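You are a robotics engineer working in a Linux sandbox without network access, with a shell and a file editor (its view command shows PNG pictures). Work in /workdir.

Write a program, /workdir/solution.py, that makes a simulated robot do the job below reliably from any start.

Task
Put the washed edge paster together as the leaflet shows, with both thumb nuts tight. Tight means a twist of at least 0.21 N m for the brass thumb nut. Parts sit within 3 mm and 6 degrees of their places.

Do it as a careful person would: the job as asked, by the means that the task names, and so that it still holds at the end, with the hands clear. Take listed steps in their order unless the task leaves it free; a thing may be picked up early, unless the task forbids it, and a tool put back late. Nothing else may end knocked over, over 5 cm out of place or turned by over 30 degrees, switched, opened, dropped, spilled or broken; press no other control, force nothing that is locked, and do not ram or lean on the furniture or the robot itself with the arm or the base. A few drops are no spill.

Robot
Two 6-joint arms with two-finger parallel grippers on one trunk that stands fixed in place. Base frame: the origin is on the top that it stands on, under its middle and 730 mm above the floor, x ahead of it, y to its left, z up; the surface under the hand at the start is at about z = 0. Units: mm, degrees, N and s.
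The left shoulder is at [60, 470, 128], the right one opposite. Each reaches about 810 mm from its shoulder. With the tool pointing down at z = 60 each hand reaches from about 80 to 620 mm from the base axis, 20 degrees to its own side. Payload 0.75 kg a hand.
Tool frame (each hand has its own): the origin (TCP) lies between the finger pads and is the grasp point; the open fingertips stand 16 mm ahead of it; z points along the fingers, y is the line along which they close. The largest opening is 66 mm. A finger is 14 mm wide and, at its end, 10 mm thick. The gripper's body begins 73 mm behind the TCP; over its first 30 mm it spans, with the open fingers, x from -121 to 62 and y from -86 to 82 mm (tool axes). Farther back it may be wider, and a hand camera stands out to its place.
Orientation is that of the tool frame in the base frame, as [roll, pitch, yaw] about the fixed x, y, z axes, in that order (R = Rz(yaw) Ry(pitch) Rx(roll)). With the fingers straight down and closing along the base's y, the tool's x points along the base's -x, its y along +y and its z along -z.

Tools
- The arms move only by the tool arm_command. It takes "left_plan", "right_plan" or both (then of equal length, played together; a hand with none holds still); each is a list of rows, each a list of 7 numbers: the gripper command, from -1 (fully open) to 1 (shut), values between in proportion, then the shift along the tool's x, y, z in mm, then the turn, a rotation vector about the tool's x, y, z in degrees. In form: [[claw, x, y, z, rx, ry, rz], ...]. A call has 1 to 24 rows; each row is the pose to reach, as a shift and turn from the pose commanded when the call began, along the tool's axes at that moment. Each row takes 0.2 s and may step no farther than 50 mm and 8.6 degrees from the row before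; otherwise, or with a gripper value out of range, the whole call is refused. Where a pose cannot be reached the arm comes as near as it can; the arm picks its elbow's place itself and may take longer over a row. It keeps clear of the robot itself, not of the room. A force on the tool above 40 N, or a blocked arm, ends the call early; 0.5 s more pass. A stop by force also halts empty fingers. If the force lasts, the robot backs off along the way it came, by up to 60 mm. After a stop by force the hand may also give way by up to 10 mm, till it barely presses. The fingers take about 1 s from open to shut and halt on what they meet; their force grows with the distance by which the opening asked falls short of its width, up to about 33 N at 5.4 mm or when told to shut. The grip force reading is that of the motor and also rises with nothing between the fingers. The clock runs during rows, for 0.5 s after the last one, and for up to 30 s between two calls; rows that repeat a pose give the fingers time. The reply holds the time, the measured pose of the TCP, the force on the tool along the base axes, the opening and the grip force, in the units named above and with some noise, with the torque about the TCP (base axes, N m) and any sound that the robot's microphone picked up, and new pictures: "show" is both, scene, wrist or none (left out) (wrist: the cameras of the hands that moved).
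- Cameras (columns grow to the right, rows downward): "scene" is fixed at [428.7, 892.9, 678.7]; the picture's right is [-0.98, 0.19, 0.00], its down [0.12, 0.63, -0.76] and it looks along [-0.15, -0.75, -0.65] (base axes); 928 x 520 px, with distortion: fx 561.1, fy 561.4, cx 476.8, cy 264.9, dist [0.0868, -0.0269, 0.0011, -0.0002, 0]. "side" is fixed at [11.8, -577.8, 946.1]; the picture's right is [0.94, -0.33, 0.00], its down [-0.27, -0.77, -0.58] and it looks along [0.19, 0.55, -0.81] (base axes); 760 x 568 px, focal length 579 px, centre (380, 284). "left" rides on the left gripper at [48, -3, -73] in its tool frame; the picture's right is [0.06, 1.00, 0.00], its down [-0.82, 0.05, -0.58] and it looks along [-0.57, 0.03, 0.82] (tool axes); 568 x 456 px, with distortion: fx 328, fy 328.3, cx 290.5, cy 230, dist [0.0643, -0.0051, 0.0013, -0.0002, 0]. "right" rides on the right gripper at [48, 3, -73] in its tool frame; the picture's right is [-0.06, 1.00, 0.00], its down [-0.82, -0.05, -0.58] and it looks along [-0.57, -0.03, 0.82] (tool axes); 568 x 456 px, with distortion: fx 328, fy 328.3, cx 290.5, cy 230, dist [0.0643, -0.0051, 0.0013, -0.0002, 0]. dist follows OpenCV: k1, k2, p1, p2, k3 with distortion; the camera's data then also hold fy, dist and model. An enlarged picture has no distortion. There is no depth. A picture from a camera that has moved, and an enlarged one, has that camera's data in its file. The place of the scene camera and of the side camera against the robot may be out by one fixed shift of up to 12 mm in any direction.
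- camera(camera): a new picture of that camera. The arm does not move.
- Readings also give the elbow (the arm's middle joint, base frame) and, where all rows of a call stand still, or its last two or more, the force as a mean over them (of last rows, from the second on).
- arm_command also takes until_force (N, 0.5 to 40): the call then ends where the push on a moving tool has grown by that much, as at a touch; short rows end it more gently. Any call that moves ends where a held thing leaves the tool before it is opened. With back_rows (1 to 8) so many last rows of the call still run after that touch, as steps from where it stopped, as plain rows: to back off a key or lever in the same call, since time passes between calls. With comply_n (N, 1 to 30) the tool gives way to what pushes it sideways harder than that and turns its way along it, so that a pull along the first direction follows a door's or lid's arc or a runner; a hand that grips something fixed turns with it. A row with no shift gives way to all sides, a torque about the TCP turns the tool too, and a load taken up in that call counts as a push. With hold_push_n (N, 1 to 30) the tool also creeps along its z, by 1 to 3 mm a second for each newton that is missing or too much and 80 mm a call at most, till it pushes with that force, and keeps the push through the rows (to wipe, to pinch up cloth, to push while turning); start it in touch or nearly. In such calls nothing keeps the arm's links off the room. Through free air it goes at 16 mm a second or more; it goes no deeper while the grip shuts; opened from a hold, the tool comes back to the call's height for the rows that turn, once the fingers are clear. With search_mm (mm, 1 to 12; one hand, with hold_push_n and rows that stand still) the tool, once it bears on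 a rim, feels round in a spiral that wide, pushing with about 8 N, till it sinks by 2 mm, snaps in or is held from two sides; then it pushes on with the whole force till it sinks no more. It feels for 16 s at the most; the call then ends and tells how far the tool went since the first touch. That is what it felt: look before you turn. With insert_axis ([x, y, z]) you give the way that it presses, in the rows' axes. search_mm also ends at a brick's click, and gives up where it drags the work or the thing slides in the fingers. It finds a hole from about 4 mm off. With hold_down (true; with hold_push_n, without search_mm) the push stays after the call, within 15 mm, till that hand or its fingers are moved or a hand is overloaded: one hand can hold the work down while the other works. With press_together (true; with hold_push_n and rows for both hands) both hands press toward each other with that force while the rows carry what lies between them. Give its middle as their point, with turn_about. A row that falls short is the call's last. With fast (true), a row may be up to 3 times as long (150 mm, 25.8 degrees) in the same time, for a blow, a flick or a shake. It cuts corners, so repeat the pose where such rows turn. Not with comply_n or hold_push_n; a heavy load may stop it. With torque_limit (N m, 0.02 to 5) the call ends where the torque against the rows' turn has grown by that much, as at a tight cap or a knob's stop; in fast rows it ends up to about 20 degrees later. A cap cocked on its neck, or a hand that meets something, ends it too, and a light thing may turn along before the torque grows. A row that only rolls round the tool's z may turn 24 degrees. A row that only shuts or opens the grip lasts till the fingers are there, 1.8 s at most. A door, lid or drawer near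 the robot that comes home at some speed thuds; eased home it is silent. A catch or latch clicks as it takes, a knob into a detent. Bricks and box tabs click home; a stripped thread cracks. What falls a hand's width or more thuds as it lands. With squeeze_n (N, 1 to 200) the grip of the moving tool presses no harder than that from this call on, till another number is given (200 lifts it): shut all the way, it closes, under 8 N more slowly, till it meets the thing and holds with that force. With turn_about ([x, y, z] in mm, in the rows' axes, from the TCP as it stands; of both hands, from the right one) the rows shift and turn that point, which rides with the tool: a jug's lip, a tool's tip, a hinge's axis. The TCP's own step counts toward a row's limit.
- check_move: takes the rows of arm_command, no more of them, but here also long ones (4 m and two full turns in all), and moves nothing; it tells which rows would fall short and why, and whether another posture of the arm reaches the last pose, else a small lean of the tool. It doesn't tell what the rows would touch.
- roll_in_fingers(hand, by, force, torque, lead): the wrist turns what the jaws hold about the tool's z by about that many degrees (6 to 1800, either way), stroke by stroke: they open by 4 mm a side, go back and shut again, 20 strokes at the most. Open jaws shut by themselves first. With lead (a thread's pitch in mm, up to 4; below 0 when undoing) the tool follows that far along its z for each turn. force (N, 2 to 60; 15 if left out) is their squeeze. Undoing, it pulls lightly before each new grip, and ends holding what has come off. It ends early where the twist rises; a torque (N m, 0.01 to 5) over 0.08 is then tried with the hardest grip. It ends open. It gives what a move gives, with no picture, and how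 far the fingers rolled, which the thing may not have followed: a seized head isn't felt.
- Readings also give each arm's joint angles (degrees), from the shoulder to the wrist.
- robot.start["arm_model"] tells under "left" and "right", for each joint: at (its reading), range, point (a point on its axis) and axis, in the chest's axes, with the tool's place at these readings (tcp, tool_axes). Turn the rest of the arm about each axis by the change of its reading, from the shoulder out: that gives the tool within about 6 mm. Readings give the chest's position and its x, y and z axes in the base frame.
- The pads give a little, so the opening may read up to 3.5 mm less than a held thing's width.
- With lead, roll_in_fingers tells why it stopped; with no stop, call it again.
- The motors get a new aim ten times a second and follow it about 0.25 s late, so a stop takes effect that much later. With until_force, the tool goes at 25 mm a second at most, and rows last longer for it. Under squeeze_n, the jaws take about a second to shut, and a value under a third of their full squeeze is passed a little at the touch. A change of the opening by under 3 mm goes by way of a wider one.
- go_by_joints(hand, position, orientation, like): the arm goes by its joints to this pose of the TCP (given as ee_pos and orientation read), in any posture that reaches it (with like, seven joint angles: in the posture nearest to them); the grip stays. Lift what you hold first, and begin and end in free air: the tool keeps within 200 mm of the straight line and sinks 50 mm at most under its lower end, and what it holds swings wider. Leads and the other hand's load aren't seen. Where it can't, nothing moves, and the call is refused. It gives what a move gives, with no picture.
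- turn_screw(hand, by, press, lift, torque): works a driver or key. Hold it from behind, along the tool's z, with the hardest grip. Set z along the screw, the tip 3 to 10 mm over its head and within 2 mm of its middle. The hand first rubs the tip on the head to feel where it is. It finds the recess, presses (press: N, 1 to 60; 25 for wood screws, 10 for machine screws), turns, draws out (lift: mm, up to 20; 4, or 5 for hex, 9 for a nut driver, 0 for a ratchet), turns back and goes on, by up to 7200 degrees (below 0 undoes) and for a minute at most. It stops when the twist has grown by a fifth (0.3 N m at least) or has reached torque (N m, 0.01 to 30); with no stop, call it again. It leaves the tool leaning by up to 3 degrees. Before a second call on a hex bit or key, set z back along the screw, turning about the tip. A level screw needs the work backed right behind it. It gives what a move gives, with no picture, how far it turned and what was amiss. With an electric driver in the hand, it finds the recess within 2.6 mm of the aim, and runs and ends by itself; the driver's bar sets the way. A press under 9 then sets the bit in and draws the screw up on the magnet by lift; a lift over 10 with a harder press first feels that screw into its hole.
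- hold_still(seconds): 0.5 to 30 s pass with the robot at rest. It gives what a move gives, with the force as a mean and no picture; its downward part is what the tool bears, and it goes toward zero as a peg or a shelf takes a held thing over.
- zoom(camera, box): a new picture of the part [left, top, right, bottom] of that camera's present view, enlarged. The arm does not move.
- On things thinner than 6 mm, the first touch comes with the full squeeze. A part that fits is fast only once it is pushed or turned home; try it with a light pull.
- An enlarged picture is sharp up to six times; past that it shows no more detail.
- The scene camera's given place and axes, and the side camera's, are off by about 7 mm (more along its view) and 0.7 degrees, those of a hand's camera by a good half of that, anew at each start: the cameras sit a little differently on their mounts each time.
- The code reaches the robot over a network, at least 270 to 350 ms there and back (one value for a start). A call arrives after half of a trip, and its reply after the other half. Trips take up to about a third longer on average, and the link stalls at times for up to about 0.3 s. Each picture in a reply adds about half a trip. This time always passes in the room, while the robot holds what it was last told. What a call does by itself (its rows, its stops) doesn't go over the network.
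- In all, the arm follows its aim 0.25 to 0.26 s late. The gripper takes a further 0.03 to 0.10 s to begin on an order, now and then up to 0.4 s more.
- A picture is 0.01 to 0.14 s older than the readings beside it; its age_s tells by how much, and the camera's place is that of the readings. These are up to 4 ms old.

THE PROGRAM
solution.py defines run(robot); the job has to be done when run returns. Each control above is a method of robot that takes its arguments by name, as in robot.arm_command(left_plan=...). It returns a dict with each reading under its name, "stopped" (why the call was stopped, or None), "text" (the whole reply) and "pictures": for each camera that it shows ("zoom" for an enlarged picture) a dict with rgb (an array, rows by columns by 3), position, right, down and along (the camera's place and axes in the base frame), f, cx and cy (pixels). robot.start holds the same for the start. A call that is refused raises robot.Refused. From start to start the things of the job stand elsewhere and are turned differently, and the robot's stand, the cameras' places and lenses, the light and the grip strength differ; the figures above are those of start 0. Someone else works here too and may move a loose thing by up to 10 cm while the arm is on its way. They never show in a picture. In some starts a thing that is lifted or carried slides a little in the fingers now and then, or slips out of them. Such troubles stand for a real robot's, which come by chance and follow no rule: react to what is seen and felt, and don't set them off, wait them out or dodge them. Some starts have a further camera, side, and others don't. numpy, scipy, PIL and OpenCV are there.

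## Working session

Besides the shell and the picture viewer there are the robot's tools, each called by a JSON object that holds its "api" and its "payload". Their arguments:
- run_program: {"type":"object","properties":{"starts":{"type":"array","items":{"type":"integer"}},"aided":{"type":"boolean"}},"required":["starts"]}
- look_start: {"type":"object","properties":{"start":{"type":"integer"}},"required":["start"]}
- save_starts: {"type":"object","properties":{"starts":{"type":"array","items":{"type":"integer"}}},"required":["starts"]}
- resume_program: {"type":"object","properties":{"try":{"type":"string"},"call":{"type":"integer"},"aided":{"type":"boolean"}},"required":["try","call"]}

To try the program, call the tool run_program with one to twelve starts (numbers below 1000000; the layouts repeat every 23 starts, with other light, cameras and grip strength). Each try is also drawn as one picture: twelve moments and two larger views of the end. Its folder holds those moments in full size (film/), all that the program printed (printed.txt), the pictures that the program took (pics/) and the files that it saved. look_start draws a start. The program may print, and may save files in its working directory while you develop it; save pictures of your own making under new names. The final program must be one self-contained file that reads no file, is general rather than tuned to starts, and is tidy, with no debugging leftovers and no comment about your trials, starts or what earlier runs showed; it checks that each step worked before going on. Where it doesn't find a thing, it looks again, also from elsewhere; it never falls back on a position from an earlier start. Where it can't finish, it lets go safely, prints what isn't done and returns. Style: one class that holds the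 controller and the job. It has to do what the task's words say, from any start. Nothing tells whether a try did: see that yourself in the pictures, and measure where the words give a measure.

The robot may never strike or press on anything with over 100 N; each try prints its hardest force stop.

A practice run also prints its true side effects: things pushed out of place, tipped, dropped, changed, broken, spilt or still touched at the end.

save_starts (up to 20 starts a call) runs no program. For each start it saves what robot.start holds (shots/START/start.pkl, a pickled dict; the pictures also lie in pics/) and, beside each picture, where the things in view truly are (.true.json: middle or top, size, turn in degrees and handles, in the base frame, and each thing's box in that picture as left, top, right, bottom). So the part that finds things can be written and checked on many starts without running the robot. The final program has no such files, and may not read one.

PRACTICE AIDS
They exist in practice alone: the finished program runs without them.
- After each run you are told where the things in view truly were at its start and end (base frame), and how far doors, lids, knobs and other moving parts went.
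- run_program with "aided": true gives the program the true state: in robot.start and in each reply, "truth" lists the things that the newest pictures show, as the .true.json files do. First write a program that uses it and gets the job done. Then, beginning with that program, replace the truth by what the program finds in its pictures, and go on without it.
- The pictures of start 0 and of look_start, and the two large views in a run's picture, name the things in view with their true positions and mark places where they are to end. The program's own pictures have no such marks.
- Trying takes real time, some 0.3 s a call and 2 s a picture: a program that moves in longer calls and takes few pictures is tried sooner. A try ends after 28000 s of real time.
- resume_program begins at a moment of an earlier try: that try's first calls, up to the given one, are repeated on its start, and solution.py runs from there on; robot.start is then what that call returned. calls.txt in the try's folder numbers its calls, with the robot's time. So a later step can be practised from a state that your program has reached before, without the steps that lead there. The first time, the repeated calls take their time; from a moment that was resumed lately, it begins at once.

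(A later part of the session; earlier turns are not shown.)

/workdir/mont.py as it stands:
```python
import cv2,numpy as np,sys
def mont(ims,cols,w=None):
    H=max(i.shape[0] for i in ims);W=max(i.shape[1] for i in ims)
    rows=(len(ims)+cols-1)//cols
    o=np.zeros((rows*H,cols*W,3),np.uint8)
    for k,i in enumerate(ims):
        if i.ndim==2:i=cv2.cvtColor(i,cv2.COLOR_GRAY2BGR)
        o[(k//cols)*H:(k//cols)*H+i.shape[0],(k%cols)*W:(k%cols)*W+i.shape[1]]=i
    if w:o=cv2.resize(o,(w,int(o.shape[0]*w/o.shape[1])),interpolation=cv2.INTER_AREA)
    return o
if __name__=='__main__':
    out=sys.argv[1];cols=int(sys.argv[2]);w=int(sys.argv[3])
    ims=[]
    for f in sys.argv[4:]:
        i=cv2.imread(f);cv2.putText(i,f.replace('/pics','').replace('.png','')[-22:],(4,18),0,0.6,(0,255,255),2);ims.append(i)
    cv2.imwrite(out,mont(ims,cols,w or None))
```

{"api": "run_program", "payload": {"starts": [54,56,58,59,60,49,50,52], "aided": true}}

```text
start 54: the program ran to its end; ended at 1226 s after 587 calls; force stops 0; side effects: none; picture: runs/032_start54/film.png
truly, at the start (base frame, mm): edge paster frame middle [312.0, -100.0, 59.0], turned -90.0 degrees; white paste trough middle [302.0, 123.0, 13.0], turned -31.0 degrees; brass bearing middle [275.0, 255.0, 12.0], turned -107.0 degrees; blue bearing middle [532.0, 204.0, 17.0], turned 25.0 degrees; keeper plate middle [452.0, -45.0, 6.0], turned -49.0 degrees; brass bearing middle [395.0, 67.0, 12.0], turned -46.0 degrees; blue bearing middle [148.0, 55.0, 17.0], turned -172.0 degrees; keeper plate middle [466.0, -186.0, 6.0], turned -110.0 degrees; steel paste roller middle [131.0, -199.0, 21.0], turned 71.0 degrees; grey rubber roller middle [412.0, -244.0, 15.0], turned -180.0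 degrees; red paste wiper middle [129.0, 339.0, 16.0], turned 180.0 degrees; yellow feed table middle [420.0, 293.0, 39.0], turned 113.0 degrees; brass thumb nut middle [256.0, -414.0, 9.0], turned -157.0 degrees; brass thumb nut middle [387.0, -592.0, 9.0], turned -22.0 degrees; roller cradle middle [395.0, -370.0, 18.0], turned -90.0 degrees; leaflet middle [624.0, -100.0, 133.0], turned -90.0 degrees
truly, at the end (base frame, mm): edge paster frame middle [312.0, -100.0, 59.0], turned -90.0 degrees; white paste trough middle [320.0, -100.0, 27.0], turned 90.0 degrees; brass bearing middle [320.0, -21.0, 46.0], turned 90.0 degrees; blue bearing middle [320.0, -21.0, 75.0], turned 90.0 degrees; keeper plate middle [320.0, -22.0, 99.0], turned -90.0 degrees; brass bearing middle [320.0, -178.0, 46.0], turned 90.0 degrees; blue bearing middle [320.0, -178.0, 75.0], turned 90.0 degrees; keeper plate middle [320.0, -179.0, 99.0], turned 90.0 degrees; steel paste roller middle [320.0, -109.0, 52.0], turned -90.0 degrees; grey rubber roller middle [321.0, -101.0, 86.0], turned -90.0 degrees; red paste wiper middle [129.0, 339.0, 16.0], turned 180.0 degrees; yellow feed table middle [269.0, -100.0, 53.0], turned -90.0 degrees; brass thumb nut middle [343.0, -22.0, 113.0], turned 72.0 degrees; brass thumb nut middle [343.0, -178.0, 113.0], turned -47.0 degrees; letter a block middle [323.0, 486.0, 14.0], turned -90.0 degrees; letter h block middle [323.0, 548.0, 14.0], turned -82.0 degrees
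Trouble: no hand can take the wiper to its place.
Trouble: no hand can take the wiper to its place.
Trouble: no hand can take the wiper to its place.
Trouble: no hand can take the wiper to its place.
Trouble: no hand can take the wiper to its place.
Trouble: no hand can take the wiper to its place.
Trouble: no hand can take the wiper to its place.
Trouble: no hand can take the wiper to its place.
Not done: wiper 
real 1915 cpu 319 calls 587

start 56: the program ran to its end; ended at 2065 s after 1035 calls; force stops 0; side effects: none; picture: runs/032_start56/film.png
truly, at the start (base frame, mm): edge paster frame middle [267.0, -78.0, 59.0], turned -85.0 degrees; white paste trough middle [271.0, 288.0, 13.0], turned 31.0 degrees; brass bearing middle [537.0, 248.0, 12.0], turned -97.0 degrees; blue bearing middle [135.0, -59.0, 17.0], turned -14.0 degrees; keeper plate middle [87.0, -6.0, 6.0], turned -8.0 degrees; brass bearing middle [62.0, 286.0, 12.0], turned 102.0 degrees; blue bearing middle [125.0, 177.0, 17.0], turned -142.0 degrees; keeper plate middle [179.0, -286.0, 6.0], turned -78.0 degrees; steel paste roller middle [343.0, -318.0, 34.0], turned -97.0 degrees; grey rubber roller middle [447.0, -189.0, 20.0], turned 90.0 degrees; red paste wiper middle [236.0, 105.0, 38.0], turned 100.0 degrees; yellow feed table middle [393.0, 146.0, 39.0], turned -104.0 degrees; brass thumb nut middle [94.0, -222.0, 9.0], turned 174.0 degrees; brass thumb nut middle [259.0, -255.0, 9.0], turned -147.0 degrees; roller cradle middle [379.0, -312.0, 18.0], turned -97.0 degrees; letter a block middle [273.0, 536.0, 14.0], turned -90.0 degrees
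truly, at the end (base frame, mm): edge paster frame middle [267.0, -78.0, 59.0], turned -85.0 degrees; white paste trough middle [275.0, -77.0, 27.0], turned 95.0 degrees; brass bearing middle [282.0, -155.0, 46.0], turned -85.0 degrees; blue bearing middle [282.0, -156.0, 75.0], turned -85.0 degrees; keeper plate middle [268.0, 1.0, 99.0], turned -85.0 degrees; brass bearing middle [268.0, 0.0, 46.0], turned -85.0 degrees; blue bearing middle [268.0, 1.0, 75.0], turned -85.0 degrees; keeper plate middle [282.0, -155.0, 99.0], turned -85.0 degrees; steel paste roller middle [277.0, -87.0, 52.0], turned -85.0 degrees; grey rubber roller middle [274.0, -78.0, 86.0], turned 95.0 degrees; red paste wiper middle [311.0, -74.0, 52.0], turned -85.0 degrees; yellow feed table middle [225.0, -81.0, 53.0], turned -85.0 degrees; brass thumb nut middle [291.0, 3.0, 113.0], turned -68.0 degrees; brass thumb nut middle [305.0, -153.0, 113.0], turned 11.0 degrees; letter a block middle [273.0, 536.0, 14.0], turned -90.0 degrees; letter h block middle [273.0, 598.0, 14.0], turned -82.0 degrees
Trouble: the brass bearing is not where it was.
Trouble: the keeper plate does not go in.
Trouble: the left hand was stopped: stopped in row 11 (left hand): the held thing left the tool; the commanded pose is now the measured one.
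Trouble: no hand can take the keeper plate to its place.
Trouble: no hand can take the keeper plate to its place.
Trouble: no hand can take the keeper plate to its place.
Trouble: the keeper plate is not where it was.
Trouble: the fingers missed the keeper plate. 
real 2448 cpu 406 calls 1035

start 58: the program did not end by itself; ended at 138 s after 60 calls; force stops 0; side effects: none; picture: runs/032_start58/film.png
truly, at the start (base frame, mm): edge paster frame middle [196.0, -177.0, 59.0], turned 2.0 degrees; white paste trough middle [289.0, -23.0, 13.0], turned 64.0 degrees; brass bearing middle [70.0, 45.0, 12.0], turned 105.0 degrees; blue bearing middle [64.0, 274.0, 17.0], turned 7.0 degrees; keeper plate middle [477.0, 19.0, 6.0], turned 164.0 degrees; brass bearing middle [212.0, 176.0, 12.0], turned 0.0 degrees; blue bearing middle [317.0, 193.0, 17.0], turned -82.0 degrees; keeper plate middle [187.0, 79.0, 6.0], turned 44.0 degrees; steel paste roller middle [373.0, -230.0, 34.0], turned -93.0 degrees; grey rubber roller middle [133.0, -332.0, 15.0], turned -158.0 degrees; red paste wiper middle [427.0, 102.0, 38.0], turned 18.0 degrees; yellow feed table middle [646.0, 327.0, 39.0], turned -83.0 degrees; brass thumb nut middle [234.0, -368.0, 9.0], turned 71.0 degrees; brass thumb nut middle [389.0, -14.0, 9.0], turned 23.0 degrees; letter a block middle [323.0, 586.0, 14.0], turned -90.0 degrees; letter e block middle [255.0, 586.0, 14.0], turned -96.0 degrees
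truly, at the end (base frame, mm): edge paster frame middle [196.0, -177.0, 59.0], turned 2.0 degrees; white paste trough middle [289.0, -23.0, 13.0], turned 64.0 degrees; brass bearing middle [70.0, 45.0, 12.0], turned 105.0 degrees; blue bearing middle [64.0, 274.0, 17.0], turned 7.0 degrees; keeper plate middle [477.0, 19.0, 6.0], turned 164.0 degrees; brass bearing middle [212.0, 176.0, 12.0], turned 0.0 degrees; blue bearing middle [317.0, 193.0, 17.0], turned -82.0 degrees; keeper plate middle [187.0, 79.0, 6.0], turned 44.0 degrees; steel paste roller middle [373.0, -230.0, 34.0], turned -93.0 degrees; grey rubber roller middle [133.0, -332.0, 15.0], turned -158.0 degrees; red paste wiper middle [427.0, 102.0, 38.0], turned 18.0 degrees; yellow feed table middle [646.0, 327.0, 39.0], turned -83.0 degrees; brass thumb nut middle [234.0, -368.0, 9.0], turned 71.0 degrees; brass thumb nut middle [389.0, -14.0, 9.0], turned 23.0 degrees; brown bag bundle middle [190.0, -700.0, 71.0], turned -90.0 degrees; leaflet middle [622.0, -14.0, 133.0], turned -90.0 degrees

start 59: the program ran to its end; ended at 1672 s after 843 calls; force stops 10, the hardest at 48 N; side effects: none; picture: runs/032_start59/film.png
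truly, at the start (base frame, mm): edge paster frame middle [323.0, -22.0, 59.0], turned -102.0 degrees; white paste trough middle [48.0, 142.0, 13.0], turned 63.0 degrees; brass bearing middle [402.0, 271.0, 12.0], turned -3.0 degrees; blue bearing middle [190.0, 262.0, 17.0], turned 46.0 degrees; keeper plate middle [184.0, -197.0, 6.0], turned 25.0 degrees; brass bearing middle [553.0, 341.0, 12.0], turned 111.0 degrees; blue bearing middle [335.0, 460.0, 17.0], turned 178.0 degrees; keeper plate middle [156.0, -65.0, 6.0], turned 162.0 degrees; steel paste roller middle [435.0, -286.0, 26.0], turned -14.0 degrees; grey rubber roller middle [258.0, -421.0, 15.0], turned 79.0 degrees; red paste wiper middle [326.0, 188.0, 38.0], turned -135.0 degrees; yellow feed table middle [325.0, 341.0, 39.0], turned 89.0 degrees; brass thumb nut middle [81.0, -130.0, 9.0], turned -101.0 degrees; brass thumb nut middle [197.0, -345.0, 9.0], turned -123.0 degrees; roller cradle middle [399.0, -264.0, 18.0], turned -92.0 degrees; leaflet middle [605.0, 66.0, 133.0], turned -90.0 degrees
truly, at the end (base frame, mm): edge paster frame middle [323.0, -22.0, 59.0], turned -102.0 degrees; white paste trough middle [332.0, -23.0, 27.0], turned 78.0 degrees; brass bearing middle [347.0, 53.0, 46.0], turned 78.0 degrees; blue bearing middle [190.0, 262.0, 17.0], turned 46.0 degrees; keeper plate middle [191.0, -165.0, 6.0], turned 31.0 degrees; brass bearing middle [315.0, -101.0, 46.0], turned 78.0 degrees; blue bearing middle [335.0, 460.0, 17.0], turned 178.0 degrees; keeper plate middle [156.0, -65.0, 6.0], turned 162.0 degrees; steel paste roller middle [212.0, -170.0, 30.0], turned -3.0 degrees; grey rubber roller middle [258.0, -421.0, 15.0], turned 79.0 degrees; red paste wiper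 middle [326.0, 188.0, 38.0], turned -135.0 degrees; yellow feed table middle [325.0, 341.0, 39.0], turned 89.0 degrees; brass thumb nut middle [81.0, -130.0, 9.0], turned -101.0 degrees; brass thumb nut middle [197.0, -345.0, 9.0], turned -123.0 degrees; letter a block middle [323.0, 586.0, 14.0], turned -90.0 degrees; letter e block middle [255.0, 586.0, 14.0], turned -96.0 degrees
Trouble: the steel roller does not go in.
Trouble: the right hand was stopped: stopped in row 6 (right hand): the force on the tool passed its limit at 40 N (the readings are from after the st
Trouble: the right hand was stopped: stopped in row 6 (right hand): the force on the tool passed its limit at 48 N (the readings are from after the st
Trouble: the right hand was stopped: stopped in row 6 (right hand): the force on the tool passed its limit at 44 N (the readings are from after the st
Trouble: the right hand was stopped: stopped in row 6 (right hand): the force on the tool passed its limit at 40 N (the readings are from after the st
Trouble: the steel roller does not go in.
Trouble: the right hand was stopped: stopped in row 6 (right hand): the force on the tool passed its limit at 44 N (the readings are from after the st
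Trouble: the right hand was stopped: stopped in row 6 (right hand): the force on the tool passed its limit at 48 N (the readings are from after the st
Not done: steel roller, blue bearing, rubber roller, keeper plate, thumb nut, feed table, wiper 
real 2095 cpu 242 calls 843

start 60: the program ran to its end; ended at 1253 s after 645 calls; force stops 0; side effects: none; picture: runs/032_start60/film.png
truly, at the start (base frame, mm): edge paster frame middle [400.0, -24.0, 59.0], turned 103.0 degrees; white paste trough middle [232.0, 171.0, 13.0], turned -117.0 degrees; brass bearing middle [446.0, 214.0, 12.0], turned 132.0 degrees; blue bearing middle [319.0, 424.0, 17.0], turned 5.0 degrees; keeper plate middle [241.0, -92.0, 6.0], turned -91.0 degrees; brass bearing middle [73.0, 185.0, 12.0], turned 58.0 degrees; blue bearing middle [127.0, 19.0, 17.0], turned -71.0 degrees; keeper plate middle [276.0, -316.0, 6.0], turned -12.0 degrees; steel paste roller middle [399.0, -267.0, 34.0], turned -101.0 degrees; grey rubber roller middle [247.0, -292.0, 15.0], turned 71.0 degrees; red paste wiper middle [122.0, -47.0, 38.0], turned 164.0 degrees; yellow feed table middle [408.0, 347.0, 39.0], turned -24.0 degrees; brass thumb nut middle [236.0, -147.0, 9.0], turned -133.0 degrees; brass thumb nut middle [222.0, -465.0, 9.0], turned 140.0 degrees; roller cradle middle [435.0, -264.0, 18.0], turned -101.0 degrees; leaflet middle [624.0, -50.0, 133.0], turned -90.0 degrees
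truly, at the end (base frame, mm): edge paster frame middle [400.0, -24.0, 59.0], turned 103.0 degrees; white paste trough middle [393.0, -26.0, 27.0], turned 103.0 degrees; brass bearing middle [374.0, 50.0, 46.0], turned 103.0 degrees; blue bearing middle [374.0, 50.0, 75.0], turned 103.0 degrees; keeper plate middle [374.0, 50.0, 99.0], turned -77.0 degrees; brass bearing middle [409.0, -102.0, 46.0], turned 103.0 degrees; blue bearing middle [409.0, -102.0, 75.0], turned -77.0 degrees; keeper plate middle [409.0, -103.0, 99.0], turned 103.0 degrees; steel paste roller middle [389.0, -17.0, 52.0], turned 103.0 degrees; grey rubber roller middle [392.0, -27.0, 86.0], turned 103.0 degrees; red paste wiper middle [356.0, -34.0, 52.0], turned 103.0 degrees; yellow feed table middle [440.0, -15.0, 53.0], turned 103.0 degrees; brass thumb nut middle [387.0, -107.0, 113.0], turned 70.0 degrees; letter h block middle [323.0, 598.0, 14.0], turned -82.0 degrees; red lock key middle [395.0, 630.0, 12.0], turned -90.0 degrees; letter b block middle [323.0, 660.0, 14.0], turned -94.0 degrees
The edge paster is put together, and both thumb nuts are tight. 
real 1839 cpu 224 calls 645

start 49: the program ran to its end; ended at 1061 s after 480 calls; force stops 1, the hardest at 71 N; side effects: none; picture: runs/032_start49/film.png
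truly, at the start (base frame, mm): edge paster frame middle [352.0, -127.0, 59.0], turned -91.0 degrees; white paste trough middle [153.0, -108.0, 13.0], turned -71.0 degrees; brass bearing middle [242.0, 84.0, 12.0], turned -27.0 degrees; blue bearing middle [78.0, 45.0, 17.0], turned -41.0 degrees; keeper plate middle [160.0, -260.0, 6.0], turned 82.0 degrees; brass bearing middle [288.0, 200.0, 12.0], turned -165.0 degrees; blue bearing middle [229.0, 9.0, 17.0], turned -44.0 degrees; keeper plate middle [194.0, -436.0, 6.0], turned -2.0 degrees; steel paste roller middle [296.0, -487.0, 21.0], turned 100.0 degrees; grey rubber roller middle [483.0, -434.0, 15.0], turned -93.0 degrees; red paste wiper middle [445.0, 308.0, 38.0], turned 25.0 degrees; yellow feed table middle [233.0, 335.0, 39.0], turned -111.0 degrees; brass thumb nut middle [204.0, -341.0, 9.0], turned -1.0 degrees; brass thumb nut middle [208.0, -540.0, 9.0], turned -155.0 degrees; letter a block middle [323.0, 486.0, 14.0], turned -90.0 degrees; letter h block middle [323.0, 548.0, 14.0], turned -82.0 degrees
truly, at the end (base frame, mm): edge paster frame middle [352.0, -127.0, 59.0], turned -91.0 degrees; white paste trough middle [360.0, -127.0, 27.0], turned -91.0 degrees; brass bearing middle [358.0, -205.0, 46.0], turned -91.0 degrees; blue bearing middle [358.0, -206.0, 75.0], turned -91.0 degrees; keeper plate middle [236.0, -306.0, 6.0], turned 82.0 degrees; brass bearing middle [361.0, -49.0, 46.0], turned 89.0 degrees; blue bearing middle [361.0, -48.0, 75.0], turned 89.0 degrees; keeper plate middle [194.0, -436.0, 6.0], turned -2.0 degrees; steel paste roller middle [360.0, -137.0, 52.0], turned -91.0 degrees; grey rubber roller middle [360.0, -127.0, 86.0], turned -91.0 degrees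; red paste wiper middle [445.0, 308.0, 38.0], turned 25.0 degrees; yellow feed table middle [233.0, 335.0, 39.0], turned -111.0 degrees; brass thumb nut middle [204.0, -341.0, 9.0], turned -1.0 degrees; brass thumb nut middle [208.0, -540.0, 9.0], turned -155.0 degrees; letter a block middle [323.0, 486.0, 14.0], turned -90.0 degrees; letter h block middle [323.0, 548.0, 14.0], turned -82.0 degrees
Trouble: the keeper plate is not where it was.
Trouble: the left hand was stopped: stopped in row 5 (left hand): the force on the tool passed its limit at 71 N (the readings are from after the stop
Trouble: the keeper plate is not where it was.
Trouble: no hand can take the keeper plate to its place.
Trouble: no hand can take the keeper plate to its place.
Trouble: the fingers missed the keeper plate.
Trouble: no hand can take the keeper plate to its place.
Trouble: the fingers missed the keeper plate.
Not done: keeper plate, thumb nut, feed table, wiper 
real 1643 cpu 288 calls 464

start 50: the program did not end by itself; ended at 143 s after 57 calls; force stops 0; side effects: none; picture: runs/032_start50/film.png
truly, at the start (base frame, mm): edge paster frame middle [229.0, -85.0, 59.0], turned -10.0 degrees; white paste trough middle [236.0, 163.0, 13.0], turned -57.0 degrees; brass bearing middle [221.0, 255.0, 12.0], turned 154.0 degrees; blue bearing middle [401.0, 169.0, 17.0], turned 99.0 degrees; keeper plate middle [76.0, -293.0, 6.0], turned 12.0 degrees; brass bearing middle [135.0, 358.0, 12.0], turned 158.0 degrees; blue bearing middle [18.0, 142.0, 17.0], turned -99.0 degrees; keeper plate middle [179.0, -369.0, 6.0], turned -115.0 degrees; steel paste roller middle [329.0, -359.0, 34.0], turned -87.0 degrees; grey rubber roller middle [390.0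, -138.0, 15.0], turned -94.0 degrees; red paste wiper middle [373.0, 61.0, 38.0], turned 157.0 degrees; yellow feed table middle [346.0, 314.0, 39.0], turned 22.0 degrees; brass thumb nut middle [240.0, -508.0, 9.0], turned 97.0 degrees; brass thumb nut middle [151.0, -283.0, 9.0], turned -72.0 degrees; letter a block middle [273.0, 536.0, 14.0], turned -90.0 degrees; letter e block middle [205.0, 536.0, 14.0], turned -96.0 degrees
truly, at the end (base frame, mm): edge paster frame middle [229.0, -85.0, 59.0], turned -10.0 degrees; white paste trough middle [236.0, 163.0, 13.0], turned -57.0 degrees; brass bearing middle [221.0, 255.0, 12.0], turned 154.0 degrees; blue bearing middle [401.0, 169.0, 17.0], turned 99.0 degrees; keeper plate middle [76.0, -293.0, 6.0], turned 12.0 degrees; brass bearing middle [135.0, 358.0, 12.0], turned 158.0 degrees; blue bearing middle [18.0, 142.0, 17.0], turned -99.0 degrees; keeper plate middle [179.0, -369.0, 6.0], turned -115.0 degrees; steel paste roller middle [329.0, -359.0, 34.0], turned -87.0 degrees; grey rubber roller middle [390.0, -138.0, 15.0], turned -94.0 degrees; red paste wiper middle [373.0, 61.0, 38.0], turned 157.0 degrees; yellow feed table middle [346.0, 314.0, 39.0], turned 22.0 degrees; brass thumb nut middle [240.0, -508.0, 9.0], turned 97.0 degrees; brass thumb nut middle [151.0, -283.0, 9.0], turned -72.0 degrees; roller cradle middle [364.0, -347.0, 18.0], turned -87.0 degrees; brown bag bundle middle [140.0, -750.0, 71.0], turned -90.0 degrees

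start 52: the program ran to its end; ended at 808 s after 374 calls; force stops 0; side effects: none; picture: runs/032_start52/film.png
truly, at the start (base frame, mm): edge paster frame middle [312.0, -50.0, 59.0], turned -90.0 degrees; white paste trough middle [160.0, 123.0, 13.0], turned -143.0 degrees; brass bearing middle [440.0, 164.0, 12.0], turned -172.0 degrees; blue bearing middle [177.0, 226.0, 17.0], turned 125.0 degrees; keeper plate middle [160.0, -268.0, 6.0], turned 131.0 degrees; brass bearing middle [248.0, 275.0, 12.0], turned -68.0 degrees; blue bearing middle [162.0, 370.0, 17.0], turned 110.0 degrees; keeper plate middle [194.0, -424.0, 6.0], turned -100.0 degrees; steel paste roller middle [405.0, -339.0, 34.0], turned -94.0 degrees; grey rubber roller middle [453.0, -103.0, 15.0], turned -71.0 degrees; red paste wiper middle [397.0, 257.0, 38.0], turned -147.0 degrees; yellow feed table middle [293.0, 426.0, 39.0], turned -101.0 degrees; brass thumb nut middle [237.0, -205.0, 9.0], turned -24.0 degrees; brass thumb nut middle [134.0, -144.0, 9.0], turned 133.0 degrees; leaflet middle [624.0, -50.0, 133.0], turned -90.0 degrees; roller cradle middle [441.0, -331.0, 18.0], turned -94.0 degrees
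truly, at the end (base frame, mm): edge paster frame middle [312.0, -50.0, 59.0], turned -90.0 degrees; white paste trough middle [319.0, -49.0, 27.0], turned -90.0 degrees; brass bearing middle [320.0, 28.0, 46.0], turned 90.0 degrees; blue bearing middle [320.0, 29.0, 75.0], turned -90.0 degrees; keeper plate middle [160.0, -268.0, 6.0], turned 131.0 degrees; brass bearing middle [320.0, -127.0, 46.0], turned -90.0 degrees; blue bearing middle [162.0, 370.0, 17.0], turned 110.0 degrees; keeper plate middle [194.0, -424.0, 6.0], turned -100.0 degrees; steel paste roller middle [321.0, -59.0, 52.0], turned -90.0 degrees; grey rubber roller middle [453.0, -103.0, 15.0], turned -71.0 degrees; red paste wiper middle [397.0, 257.0, 38.0], turned -147.0 degrees; yellow feed table middle [293.0, 426.0, 39.0], turned -101.0 degrees; brass thumb nut middle [237.0, -205.0, 9.0], turned -24.0 degrees; brass thumb nut middle [134.0, -144.0, 9.0], turned 133.0 degrees; roller cradle middle [441.0, -331.0, 18.0], turned -94.0 degrees; brown bag bundle middle [190.0, -750.0, 71.0], turned -90.0 degrees
Trouble: the left hand was stopped: stopped in row 8 (left hand): the held thing left the tool; the commanded pose is now the measured one.
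Trouble: the fingers missed the blue bearing.
Trouble: the fingers missed the blue bearing.
Trouble: the fingers missed the blue bearing.
Trouble: the blue bearing is not where it was.
Trouble: row 3 steps farther than a row can; nothing moved.
Trouble: row 3 steps farther than a row can; nothing moved.
Trouble: row 3 steps farther than a row can; nothing moved.
Not done: blue bearing, rubber roller, keeper plate, thumb nut, feed table, wiper 
real 1505 cpu 262 calls 353
```

```bash
cd /workdir; head -20 mem.txt; tail -5 runs/032_start58/log.txt; cat runs/032_start58/printed.txt | tail; tail -5 runs/032_start50/log.txt; dmesg 2>/dev/null | tail -5; nproc; free -m
```

```text
18:25:05 Mem:            3987         328        3477          13         406        3658
18:26:05 Mem:            3987         946        2864          13         401        3040
18:27:05 Mem:            3987        2266        1516          13         429        1720
18:28:05 Mem:            3987        2896         883          13         433        1090
18:29:05 Mem:            3987        3791         254          13         129         195
18:30:22 Mem:            3987        3902          84          13          39          84
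18:36:40 Mem:            3987        3534         522          13         108         452
18:40:27 Mem:            3987        3625         422          13         124         361
18:41:27 Mem:            3987        3775         273          13         124         211
18:42:28 Mem:            3987        2369        1669          13         145        1618
18:43:28 Mem:            3987        1953        2079          13         157        2033
18:44:28 Mem:            3987        2070        1956          13         168        1916
18:45:28 Mem:            3987        1921        2099          13         180        2065
18:46:28 Mem:            3987        1920        2090          13         195        2066
18:47:28 Mem:            3987        1971        2022          13         212        2015
18:48:28 Mem:            3987        1995        1978          13         233        1991
18:49:28 Mem:            3987        2319        1632          13         257        1668
18:50:28 Mem:            3987        1967        1972          13         269        2019
18:51:28 Mem:            3987        1768        2092          13         348        2218
18:52:28 Mem:            3987        1881        1967          13         361        2105
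right errors 4.3 [ 195.37 -175.17] 1.8232497388044218
  leaflet: 0.90@[626. -17.   0.]
  cradle: 0.48@[ 408. -223.   -0.]
  feed table: 0.83@[653. 324.   2.]
  wiper: 0.84@[432.  99.  -0.] 0.06@[ 393. -339.    0.]
[11]right calibration: 0.80 [-0.3 -0.7 -0.4 -0.1 -0.   0.1]
[12]right calibration: 0.87 [0.8 0.9 0.5 0.2 0.1 0. ]
[13]right calibration: 0.82 [-0.5 -0.1 -0.1 -0.1  0.1  0. ]
[14]right calibration: 0.73 [ 0.3  0.4 -0.3  0.2  0.1 -0.1]
right errors 1.7 [231.39 -84.55] -10.015472165139597
2
               total        used        free      shared  buff/cache   available
Mem:            3987         347        3542          13         322        3639
Swap:              0           0           0
```

```bash
cd /workdir; grep -n "Trouble" -B14 runs/032_start52/log.txt | cut -c1-150 | head -130
```

```text
76-    lining up [-0.  -0.2  4.2] [ 0.1 -0.1  0. ]
77-    dip 4.5 0.0 z 93.5 [-0.  -0.2 -3.9  0.7  0.3  0. ]
78-    z 34.0 miss [ 0.4 -1.   0.2 -0.   0.  -0. ]
79-== call 134 t=323.1 brass bearing
80-[41][42]  frame: 0.79 of 400 [ 0.3 -0.   0.6 -0.1 -0.   0. ]
81-[43][44]  seated brass bearing: 0.73 of 354 [-0.5 -0.4 -1.7  0.4  0.3 -0.2]
82-== call 137 t=328.0 brass bearing
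83-brass bearing: left hand, cost 0.7, to the table
84-[45]  brass bearing: 0.83 of 400 [-0.   0.9 -1.1  0.   0.  -0.8]
85-  at the part [-0.2 -0.1 -0.1  0.2 -0.1 -0.1]
86-  closed to 25.6 on 26
87-    z 21.7 miss [ 0.1  0.3 -0.5  0.1 -0.1 -0.5]
88-[46][47]  held brass bearing: 0.80 of 400 [-0.  -0.  -0.2  0.   0.4 -0.3] 25.6
89-   SAID 149 stopped in row 8 (left hand): the held thing left the tool; the commanded pose is now the measured one
90:Trouble: the left hand was stopped: stopped in row 8 (left hand): the held thing left the tool; the commanded pose is now the measured one.
--
171-    dip 4.5 0.0 z 93.6 [ 0.1 -0.7 -3.5  0.6  0.3  0.1]
172-    z 58.1 miss [ 0.7 -0.7  0.6 -0.  -0.   0.1]
173-== call 260 t=556.6 blue bearing
174-[94][95]  frame: 0.78 of 400 [-0.2  0.   0.6 -0.1 -0.   0. ]
175-[96][97]  seated blue bearing: 0.87 of 400 [ 0.2 -0.2 -0.2 -1.1  0.6 -0. ]
176-== call 263 t=560.2 blue bearing
177-blue bearing: left hand, cost 3.4, to the table
178-   SAID 265 left hand out of reach, approached as far as the arm can: row 10 (row 10: the arm would meet the robot's body; short by 18.0 mm and 0.
179-[98]  blue bearing: 0.85 of 400 [-1.1 -1.3 -0.4 -0.1 -0.  -0.1]
180-   SAID 269 left hand out of reach, approached as far as the arm can: row 3 (row 3: the arm would meet the robot's body; short by 4.0 mm and 0.0 d
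181-   SAID 270 left hand out of reach, approached as far as the arm can: row 9 (row 9: the arm would meet the robot's body; short by 13.0 mm and 0.0 
182-   SAID 271 left hand out of reach, approached as far as the arm can: row 1 (row 1: the arm would meet the robot's body; short by 5.0 mm and 0.0 d
183-  at the part [ 16.1   4.2 -71.5  -0.4   0.3  -0.1]
184-  closed to 0.1 on 26
185:Trouble: the fingers missed the blue bearing.
186-== call 274 t=588.5 blue bearing
187-  blue bearing: 0.67@[165. 369.  -0.] 0.60@[165. 369.  34.] 0.27@[156. 389.  16.]
188-blue bearing: left hand, cost 3.3, to the table
189-[99]  blue bearing: 0.75 of 400 [-1.5 -0.5 -0.1 -0.1  0.1  0.4]
190-   SAID 285 left hand out of reach, approached as far as the arm can: row 12 (row 12: the arm would meet the robot's body; short by 3.0 mm and 0.0
191-   SAID 286 left hand out of reach, approached as far as the arm can: row 1 (row 1: the arm would meet the robot's body; short by 3.0 mm and 0.0 d
192-  at the part [ 16.6   6.2 -72.3  -0.5   0.4  -0. ]
193-  closed to 0.0 on 26
194:Trouble: the fingers missed the blue bearing.
--
199-   SAID 297 left hand out of reach, approached as far as the arm can: row 1 (row 1: joint 5 at its end (1 is at the shoulder); short by 6.0 mm and
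200-   SAID 299 left hand out of reach, approached as far as the arm can: row 1 (row 1: joint 5 at its end (1 is at the shoulder); short by 6.0 mm and
201-   SAID 301 left hand out of reach, approached as far as the arm can: row 1 (row 1: joint 5 at its end (1 is at the shoulder); short by 7.0 mm and
202-  blue bearing: 0.68@[165. 369.  34.] 0.67@[165. 369.  -0.] 0.55@[149. 363.  16.]
203-blue bearing: left hand, cost 15.6, to the table
204-   SAID 303 left hand out of reach, approached as far as the arm can: row 1 (row 1: joint 5 at its end (1 is at the shoulder); short by 7.0 mm and
205-[100]  blue bearing: 0.66 of 318 [ 0.1  0.5  0.1  0.1 -0.  -0.3]
206-   SAID 307 left hand out of reach, approached as far as the arm can: row 5 (row 5: joint 5 at its end (1 is at the shoulder); short by 7.0 mm and
207-   SAID 308 left hand out of reach, approached as far as the arm can: row 8 (row 8: joint 5 at its end (1 is at the shoulder); short by 11.0 mm an
208-   SAID 309 left hand out of reach, approached as far as the arm can: row 9 (row 9: joint 5 at its end (1 is at the shoulder); short by 4.0 mm and
209-   SAID 311 left hand out of reach, approached as far as the arm can: row 15 (row 15: joint 5 at its end (1 is at the shoulder); short by 4.0 mm a
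210-   SAID 314 left hand out of reach, approached as far as the arm can: row 4 (row 4: joint 5 at its end (1 is at the shoulder); short by 8.0 mm and
211-  at the part [ 295.4  119.4 -238.7   76.8  -41.2  -98.3]
212-  closed to 0.0 on 32
213:Trouble: the fingers missed the blue bearing.
214-== call 317 t=681.8 blue bearing
215-   SAID 319 left hand out of reach, approached as far as the arm can: row 10 (row 10: joint 5 at its end (1 is at the shoulder); short by 6.0 mm a
216-   SAID 322 left hand out of reach, approached as far as the arm can: row 6 (row 6: joint 5 at its end (1 is at the shoulder); short by 7.0 mm and
217-   SAID 324 left hand out of reach, approached as far as the arm can: row 1 (row 1: joint 5 at its end (1 is at the shoulder); short by 5.0 mm and
218-   SAID 327 left hand out of reach, approached as far as the arm can: row 5 (row 5: joint 5 at its end (1 is at the shoulder); short by 10.0 mm an
219-   SAID 329 left hand out of reach, approached as far as the arm can: row 1 (row 1: joint 5 at its end (1 is at the shoulder); short by 3.0 mm and
220-   SAID 332 left hand out of reach, approached as far as the arm can: row 4 (row 4: joint 5 at its end (1 is at the shoulder); short by 18.0 mm an
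221-  blue bearing: 0.69@[164. 370.  -0.] 0.62@[164. 370.  34.] 0.33@[171. 351.  16.]
222-blue bearing: left hand, cost 3.6, to the table
223-   SAID 334 left hand out of reach, approached as far as the arm can: row 1 (row 1: joint 5 at its end (1 is at the shoulder); short by 4.0 mm and
224-[101]  blue bearing: 0.00 of 0 [0. 0. 0. 0. 0. 0.]
225:Trouble: the blue bearing is not where it was.
226-== call 336 t=715.4 blue bearing
227-   SAID 342 left hand out of reach, approached as far as the arm can: row 11 (row 11: joint 5 at its end (1 is at the shoulder); short by 11.0 mm 
228-   SAID 343 left hand out of reach, approached as far as the arm can: row 1 (row 1: joint 5 at its end (1 is at the shoulder); short by 3.0 mm and
229-   SAID 345 left hand out of reach, approached as far as the arm can: row 6 (row 6: joint 5, 6 at its end (1 is at the shoulder); short by 6.0 mm 
230-   SAID 346 left hand out of reach, approached as far as the arm can: row 9 (row 9: joint 5 at its end (1 is at the shoulder); short by 3.0 mm and
231-   SAID 348 left hand out of reach, approached as far as the arm can: row 8 (row 8: joint 6 at its end (1 is at the shoulder); short by 7.0 mm and
232-   SAID 349 left hand out of reach, approached as far as the arm can: row 13 (row 13: joint 5 at its end (1 is at the shoulder); short by 3.0 mm a
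233-   SAID 351 left hand out of reach, approached as far as the arm can: row 14 (row 14: joint 5 at its end (1 is at the shoulder); short by 15.0 mm 
234-  blue bearing: 0.60@[164. 370.  -0.] 0.50@[164. 370.  34.] 0.34@[146. 363.  13.]
235-blue bearing: left hand, cost 3.6, to the table
236:Trouble: row 3 steps farther than a row can; nothing moved.
237-== call 353 t=750.1 blue bearing
238-blue bearing: left hand, cost 3.6, to the table
239:Trouble: row 3 steps farther than a row can; nothing moved.
240-== call 353 t=750.1 blue bearing
241-blue bearing: left hand, cost 3.6, to the table
242:Trouble: row 3 steps farther than a row can; nothing moved.
243-== call 353 t=750.1 blue bearing
244-blue bearing: left hand, cost 3.6, to the table
245:Trouble: row 3 steps farther than a row can; nothing moved.
246-== call 353 t=750.1 blue bearing
247-blue bearing: left hand, cost 3.6, to the table
248:Trouble: row 3 steps farther than a row can; nothing moved.
249-== call 353 t=750.1 blue bearing
250-blue bearing: left hand, cost 3.6, to the table
251:Trouble: row 3 steps farther than a row can; nothing moved.
252-== call 353 t=750.1 blue bearing
253-blue bearing: left hand, cost 3.6, to the table
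254:Trouble: row 3 steps farther than a row can; nothing moved.
255-== call 353 t=750.1 blue bearing
256-blue bearing: left hand, cost 3.6, to the table
257:Trouble: row 3 steps farther than a row can; nothing moved.
258-== call 353 t=750.1 blue bearing
259-blue bearing: left hand, cost 3.6, to the table
260:Trouble: row 3 steps farther than a row can; nothing moved.
261-== call 353 t=750.1 blue bearing
262-blue bearing: left hand, cost 3.6, to the table
263:Trouble: row 3 steps farther than a row can; nothing moved.
264-== call 353 t=750.1 blue bearing
265-blue bearing: left hand, cost 3.6, to the table
266:Trouble: row 3 steps farther than a row can; nothing moved.
267-== call 353 t=750.1 blue bearing
268-blue bearing: left hand, cost 3.6, to the table
269:Trouble: row 3 steps farther than a row can; nothing moved.
270-== call 353 t=750.1 blue bearing
271-blue bearing: left hand, cost 3.6, to the table
272:Trouble: row 3 steps farther than a row can; nothing moved.
273-== call 353 t=750.1 blue bearing
274-blue bearing: left hand, cost 3.6, to the table
275:Trouble: row 3 steps farther than a row can; nothing moved.
276-== call 353 t=750.1 blue bearing
277-blue bearing: left hand, cost 3.6, to the table
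278:Trouble: row 3 steps farther than a row can; nothing moved.
279-== call 353 t=750.1 blue bearing
280-blue bearing: left hand, cost 3.6, to the table
281:Trouble: row 3 steps farther than a row can; nothing moved.
282-== call 353 t=750.1 blue bearing
283-blue bearing: left hand, cost 3.6, to the table
284:Trouble: row 3 steps farther than a row can; nothing moved.
285-== call 353 t=750.1 blue bearing
286-blue bearing: left hand, cost 3.6, to the table
287:Trouble: row 3 steps farther than a row can; nothing moved.
```

```bash
cd /workdir; grep -h "SAID" runs/032_start52/log.txt | head -8 | cut -c1-420; grep -n "^26[3-9] \|^27[0-3] \|^29[0-9] " runs/032_start52/replies.txt | grep -v truth | cut -c1-200; echo; grep -n "Trouble" -B12 runs/032_start49/log.txt | cut -c1-220 | head -90
```

```text
   SAID 149 stopped in row 8 (left hand): the held thing left the tool; the commanded pose is now the measured one
   SAID 265 left hand out of reach, approached as far as the arm can: row 10 (row 10: the arm would meet the robot's body; short by 18.0 mm and 0.0 degrees)
   SAID 269 left hand out of reach, approached as far as the arm can: row 3 (row 3: the arm would meet the robot's body; short by 4.0 mm and 0.0 degrees)
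   SAID 270 left hand out of reach, approached as far as the arm can: row 9 (row 9: the arm would meet the robot's body; short by 13.0 mm and 0.0 degrees)
   SAID 271 left hand out of reach, approached as far as the arm can: row 1 (row 1: the arm would meet the robot's body; short by 5.0 mm and 0.0 degrees)
   SAID 285 left hand out of reach, approached as far as the arm can: row 12 (row 12: the arm would meet the robot's body; short by 3.0 mm and 0.0 degrees)
   SAID 286 left hand out of reach, approached as far as the arm can: row 1 (row 1: the arm would meet the robot's body; short by 3.0 mm and 0.0 degrees)
   SAID 291 left hand out of reach, approached as far as the arm can: row 5 (row 5: joint 5 at its end (1 is at the shoulder); short by 7.0 mm and 1.0 degrees)
461:264 arm_command t=569.0 left pos=[233.4, 311.5, 203.5] F=[4.2, -2.6, 2.9] op=66.0 gf=0.1 stop=None 
463:265 arm_command t=571.8 left pos=[167.3, 379.3, 101.2] F=[0.4, -1.7, 3.9] op=66.0 gf=0.1 stop=None left hand out of reach, approached as far as the arm can: row 10 (row 10: the arm would meet the 
466:267 arm_command t=573.9 left pos=[166.8, 379.5, 100.5] F=[0.2, 0.6, 2.0] op=40.0 gf=0.1 stop=None 
468:268 arm_command t=575.2 left pos=[165.9, 380.3, 102.1] F=[-2.5, 1.2, -0.3] op=40.0 gf=0.0 stop=None 
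470:269 arm_command t=576.6 left pos=[167.1, 379.6, 100.7] F=[1.0, -0.4, 3.8] op=40.0 gf=0.0 stop=None left hand out of reach, approached as far as the arm can: row 3 (row 3: the arm would meet the ro
472:270 arm_command t=579.3 left pos=[164.5, 380.8, 100.7] F=[-0.2, 0.0, 4.3] op=40.0 gf=0.1 stop=None left hand out of reach, approached as far as the arm can: row 9 (row 9: the arm would meet the ro
474:271 arm_command t=580.4 left pos=[164.4, 380.8, 100.5] F=[0.0, -0.2, 3.5] op=40.0 gf=0.0 stop=None left hand out of reach, approached as far as the arm can: row 1 (row 1: the arm would meet the ro
476:272 arm_command t=582.2 left pos=[164.3, 380.9, 99.8] F=[-1.4, 0.8, 1.1] op=0.1 gf=25.7 stop=None 
478:273 arm_command t=584.3 left pos=[164.2, 381.0, 99.6] F=[3.2, -2.6, 2.0] op=40.1 gf=0.1 stop=None 
509:290 arm_command t=629.2 left pos=[172.4, 377.9, 275.9] F=[-1.2, 1.4, -4.0] op=66.2 gf=0.1 stop=None 
511:291 arm_command t=631.1 left pos=[179.4, 371.2, 369.3] F=[-2.6, 1.4, -5.2] op=66.2 gf=0.1 stop=None left hand out of reach, approached as far as the arm can: row 5 (row 5: joint 5 at its end (1 is
514:293 arm_command t=632.7 left pos=[179.6, 371.0, 369.6] F=[-2.2, 2.1, -4.9] op=66.2 gf=0.0 stop=None left hand out of reach, approached as far as the arm can: row 1 (row 1: joint 5 at its end (1 is
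517:295 arm_command t=634.5 left pos=[177.5, 370.0, 370.1] F=[-0.4, 0.2, -2.9] op=66.2 gf=0.1 stop=None left hand out of reach, approached as far as the arm can: row 2 (row 2: joint 5 at its end (1 is
520:297 arm_command t=636.3 left pos=[177.7, 370.3, 372.5] F=[-1.6, 0.1, -4.4] op=66.2 gf=0.0 stop=None left hand out of reach, approached as far as the arm can: row 1 (row 1: joint 5 at its end (1 is
523:299 arm_command t=637.9 left pos=[178.5, 370.6, 373.6] F=[-0.8, 0.5, -4.5] op=66.2 gf=0.0 stop=None left hand out of reach, approached as far as the arm can: row 1 (row 1: joint 5 at its end (1 is

183-[114][115]  frame: 0.85 of 400 [ 0.2 -0.1  0.6  0.  -0.  -0.1]
184-    z 103.6 miss [-0.   0.2 -1.5 -0.   0.1 -0. ]
185-    lining up [0.  0.2 3.5] [-0.   0.1 -0. ]
186-    dip 4.5 0.0 z 98.6 [-0.3 -0.2 -5.6 -0.8  0.8  0.1]
187-    z 85.6 miss [ 0.7  0.2  0.8 -0.  -0.1  0.1]
188-== call 239 t=498.1 rubber roller
189-[116][117]  frame: 0.79 of 400 [-0.2 -0.2  0.4 -0.1 -0.   0. ]
190-[118][119]  seated rubber roller: 0.91 of 266 [-0.5  0.   0.5  0.1  0.3 -0.1]
191-== call 242 t=501.6 rubber roller
192-== call 242 t=501.6 keeper plate
193-keeper plate: right hand, cost 1.0, to the frame
194-[120]  keeper plate: 0.06 of 364 [-1.6  2.2 -0.   0.   0.  -4.8]
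195:Trouble: the keeper plate is not where it was.
196-== call 245 t=511.9 keeper plate
197-keeper plate: left hand, cost 16.4, to the table
198-[121]  keeper plate: 0.47 of 240 [-0.1 -1.9  2.9  3.1 -0.  -0. ]
199-   SAID 252 stops so far: 1, the hardest at 71 N stopped in row 5 (left hand): the force on the tool passed its limit at 71 N (the readings are from after the stop); the commanded pose is now the measured one
200:Trouble: the left hand was stopped: stopped in row 5 (left hand): the force on the tool passed its limit at 71 N (the readings are from after the stop); the commanded pose is now the measured one.
201-   SAID 253 stops so far: 1, the hardest at 71 N
202-== call 253 t=536.2 keeper plate
203-keeper plate: left hand, cost 17.0, to the table
204-   SAID 254 stops so far: 1, the hardest at 71 N
205-   SAID 255 stops so far: 1, the hardest at 71 N
206-   SAID 256 stops so far: 1, the hardest at 71 N
207-[122]  keeper plate: 0.41 of 240 [-0.2  0.5  0.6 -3.9 -0.  -0. ]
208:Trouble: the keeper plate is not where it was.
209-   SAID 258 stops so far: 1, the hardest at 71 N
210-== call 258 t=548.9 keeper plate
211-   SAID 259 stops so far: 1, the hardest at 71 N
212-   SAID 261 stops so far: 1, the hardest at 71 N
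213-  keeper plate: 0.73@[516. 188.   0.] 0.67@[619. 205.  11.] 0.64@[570. 591.   0.]
214-  keeper plate: 0.72@[575. 191.   0.] 0.67@[619. 205.  11.] 0.64@[570. 591.   0.]
215:Trouble: no hand can take the keeper plate to its place.
216-== call 262 t=552.8 keeper plate
217:Trouble: no hand can take the keeper plate to its place.
--
257-   SAID 326 stops so far: 1, the hardest at 71 N
258-   SAID 327 right hand out of reach, approached as far as the arm can: row 17 (row 17: the arm would meet the robot's body; short by 20.0 mm and 0.0 degrees) stops so far: 1, the hardest at 71 N
259-[123]  keeper plate: 0.90 of 364 [-1.1 -0.5 -0.1 -0.   0.  -1.2]
260-   SAID 329 stops so far: 1, the hardest at 71 N
261-   SAID 330 stops so far: 1, the hardest at 71 N
262-   SAID 331 right hand out of reach, approached as far as the arm can: row 7 (row 7: the arm would meet the robot's body; short by 10.0 mm and 0.0 degrees) stops so far: 1, the hardest at 71 N
263-   SAID 332 right hand out of reach, approached as far as the arm can: row 10 (row 10: the arm would meet the robot's body; short by 12.0 mm and 0.0 degrees) stops so far: 1, the hardest at 71 N
264-   SAID 333 right hand out of reach, approached as far as the arm can: row 1 (row 1: the arm would meet the robot's body; short by 4.0 mm and 0.0 degrees) stops so far: 1, the hardest at 71 N
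265-  at the part [ 13.8   4.6 -83.3  -0.5   0.1  -0.6]
266-   SAID 334 stops so far: 1, the hardest at 71 N
267-  closed to 0.0 on 22
268-   SAID 335 stops so far: 1, the hardest at 71 N
269:Trouble: the fingers missed the keeper plate.
270-   SAID 336 stops so far: 1, the hardest at 71 N
271-== call 336 t=705.8 keeper plate
272:Trouble: no hand can take the keeper plate to its place.
--
300-   SAID 368 stops so far: 1, the hardest at 71 N
301-   SAID 369 stops so far: 1, the hardest at 71 N
302-   SAID 370 right hand out of reach, approached as far as the arm can: row 6 (row 6: the arm would meet the robot's body; short by 7.0 mm and 1.0 degrees) stops so far: 1, the hardest at 71 N
303-   SAID 371 stops so far: 1, the hardest at 71 N
304-   SAID 372 stops so far: 1, the hardest at 71 N
305-   SAID 373 stops so far: 1, the hardest at 71 N
306-   SAID 374 stops so far: 1, the hardest at 71 N
307-   SAID 375 stops so far: 1, the hardest at 71 N
308-  at the part [ 258.2 -485.8 -114.6   25.2   18.   -36.9]
309-   SAID 376 stops so far: 1, the hardest at 71 N
310-  closed to 0.0 on 22
311-   SAID 377 stops so far: 1, the hardest at 71 N
312:Trouble: the fingers missed the keeper plate.
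313-   SAID 378 right hand out of reach, approached as far as the arm can: row 6 (row 6: joint 6 at its end (1 is at the shoulder); short by 6.0 mm and 4.0 degrees) stops so far: 1, the hardest at 71 N
314-   SAID 379 right hand out of reach, approached as far as the arm can: row 1 (row 1: joint 6 at its end (1 is at the shoulder); short by 10.0 mm and 7.0 degrees) stops so far: 1, the hardest at 71 N
315-== call 379 t=813.9 keeper plate
316-keeper plate: right hand, cost 3.0, to the frame
317-   SAID 380 stops so far: 1, the hardest at 71 N
318-   SAID 381 right hand out of reach, approached as far as the arm can: row 17 (row 17: the arm is stretched; short by 32.0 mm and 3.0 degrees) stops so far: 1, the hardest at 71 N
319-   SAID 382 right hand out of reach, approached as far as the arm can: row 16 (row 16: joint 6 at its end (1 is at the shoulder); short by 31.0 mm and 3.0 degrees) stops so far: 1, the hardest at 71 N
320-[125]  keeper plate: 0.00 of 0 [0. 0. 0. 0. 0. 0.]
321:Trouble: the keeper plate is not where it was.
--
363-   SAID 442 stops so far: 1, the hardest at 71 N
364-   SAID 444 stops so far: 1, the hardest at 71 N
365-   SAID 445 stops so far: 1, the hardest at 71 N
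366-   SAID 447 stops so far: 1, the hardest at 71 N
367-   SAID 448 stops so far: 1, the hardest at 71 N
368-  keeper plate: 0.76@[ 239. -306.    0.] 0.67@[501. 182.  -0.] 0.66@[673. 567.  11.]
369-keeper plate: right hand, cost 1.7, to the frame
370-   SAID 450 stops so far: 1, the hardest at 71 N
371-   SAID 451 stops so far: 1, the hardest at 71 N
372-   SAID 452 stops so far: 1, the hardest at 71 N
373-   SAID 453 stops so far: 1, the hardest at 71 N
374-[126]  keeper plate: 0.00 of 0 [0. 0. 0. 0. 0. 0.]
375:Trouble: the keeper plate is not where it was.
376-   SAID 455 stops so far: 1, the hardest at 71 N
```

```bash
cd /workdir; export OMP_NUM_THREADS=1 OPENBLAS_NUM_THREADS=1; sed -i "s/def said(r): return ' '.join(l for l in r\['text'\].split('\\\\n') if not l.startswith((/&'stops so far',/" harness.py; grep -n "def said" harness.py; sed -n 17,36p runs/032_start49/log.txt | cut -c1-150; grep -n "^24[5-9] \|^25[0-3] " runs/032_start49/replies.txt | grep -v truth | cut -c1-200; cat fv.py; python3 fv.py 032_start49 3 0 120 121 122
```

```text
4:def said(r): return ' '.join(l for l in r['text'].split('\n') if not l.startswith(('stops so far','t:','left_','right_','chest','left joints','right joints')))
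right errors 1.9 [ 356.22 -128.42] -91.5420882417705
  leaflet: 0.99@[579. -15.  -0.]
  cradle: 0.68@[ 398. -372.    0.]
  feed table: 0.69@[238. 334.   0.]
  wiper: 0.71@[449. 306.  -0.] 0.14@[568. 578.  -0.] 0.08@[ 294. -389.   -0.]
  steel roller: 0.66@[ 299. -503.   15.] 0.28@[586. 676.  23.]
  blue bearing: 0.82@[235.   9.   0.] 0.67@[83. 46.  1.]
  blue bearing: 0.67@[83. 46.  1.]
  thumb nut: 0.92@[ 208. -540.    1.] 0.88@[ 206. -342.    0.] 0.78@[ 205. -547.    5.]
  thumb nut: 0.88@[ 206. -342.    0.] 0.75@[ 204. -349.    6.] 0.61@[ 206. -343.   20.]
  brass bearing: 0.79@[248.  83.   0.] 0.44@[293. 198.  -0.]
  brass bearing: 0.44@[293. 198.  -0.] 0.44@[293. 198.  24.] 0.40@[282. 196.  16.]
  trough: 0.86@[ 156. -108.    0.] 0.56@[538. 605.  -0.] 0.40@[ 307. -412.    0.]
  rubber roller: 0.65@[ 485. -437.   16.] 0.40@[632. 559.   7.] 0.19@[ 325. -395.    6.]
  keeper plate: 0.69@[ 163. -261.    0.] 0.58@[ 195. -437.   -0.] 0.57@[522. 585.   0.]
  keeper plate: 0.70@[579. 557.  12.] 0.58@[ 195. -437.   -0.] 0.57@[522. 585.   0.]
== call 58 t=141.6 trough
trough: right hand, cost 0.3, to the frame
[15]  trough: 1.00 of 227 [ 0.3  0.8  0.2  0.1 -0.2 -0.2]
  at the part [ 0.2  0.5  0.1 -0.3  0.1 -0. ]
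430:245 arm_command t=511.9 right pos=[161.3, -262.4, 163.8] F=[0.4, 1.1, -4.6] op=65.9 gf=0.1 stop=None 
432:246 arm_command t=520.0 right pos=[344.0, -468.4, 285.0] F=[-4.2, 0.7, -4.0] op=65.9 gf=0.2 stop=None 
434:247 arm_command t=525.4 left pos=[547.5, 532.4, 187.4] F=[-6.8, -1.5, -1.5] op=65.6 gf=0.0 stop=None 
436:248 arm_command t=527.8 left pos=[580.0, 552.9, 83.0] F=[-7.3, -1.4, 20.5] op=65.2 gf=0.1 stop=None 
439:250 arm_command t=529.9 left pos=[574.9, 565.0, 70.4] F=[-3.7, 1.5, 8.0] op=26.2 gf=0.5 stop=None 
441:251 arm_command t=531.1 left pos=[573.1, 563.0, 65.5] F=[-3.2, 1.3, 11.7] op=25.8 gf=0.9 stop=None 
443:252 arm_command t=532.9 left pos=[571.9, 562.5, 63.1] F=[-5.9, -1.1, 1.1] op=26.1 gf=0.2 stop=stopped in row 5 (left hand): the force on the tool passed its limit at 71 N (the readings are from af
445:253 arm_command t=536.2 left pos=[573.1, 563.2, 161.4] F=[1.8, -0.4, -4.9] op=26.1 gf=0.0 stop=None stops so far: 1, the hardest at 71 N
# python3 fv.py run cols crop n1 n2 ... : overlays of fits
exec(open('/workdir/harness.py').read())
run=glob.glob(f'/workdir/runs/{sys.argv[1]}*')[0];fs=[]
for n in sys.argv[4:]:
    d=load_fit(f'{run}/f/fit{int(n):03d}.pkl');c=int(sys.argv[3])
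    im=show(d,d.pose,3 if c else 1.5,bool(c))
    if c:
        k=600/max(im.shape[:2]);im=cv2.resize(im,None,fx=k,fy=k,interpolation=cv2.INTER_AREA)
    cv2.imwrite(f'/workdir/v/{n}.png',im);fs.append(f'v/{n}.png')
os.system(f'cd /workdir; python3 mont.py v/a.jpg {sys.argv[2]} {min(1800,int(sys.argv[2])*(500 if c else 750))} '+' '.join(fs))
```

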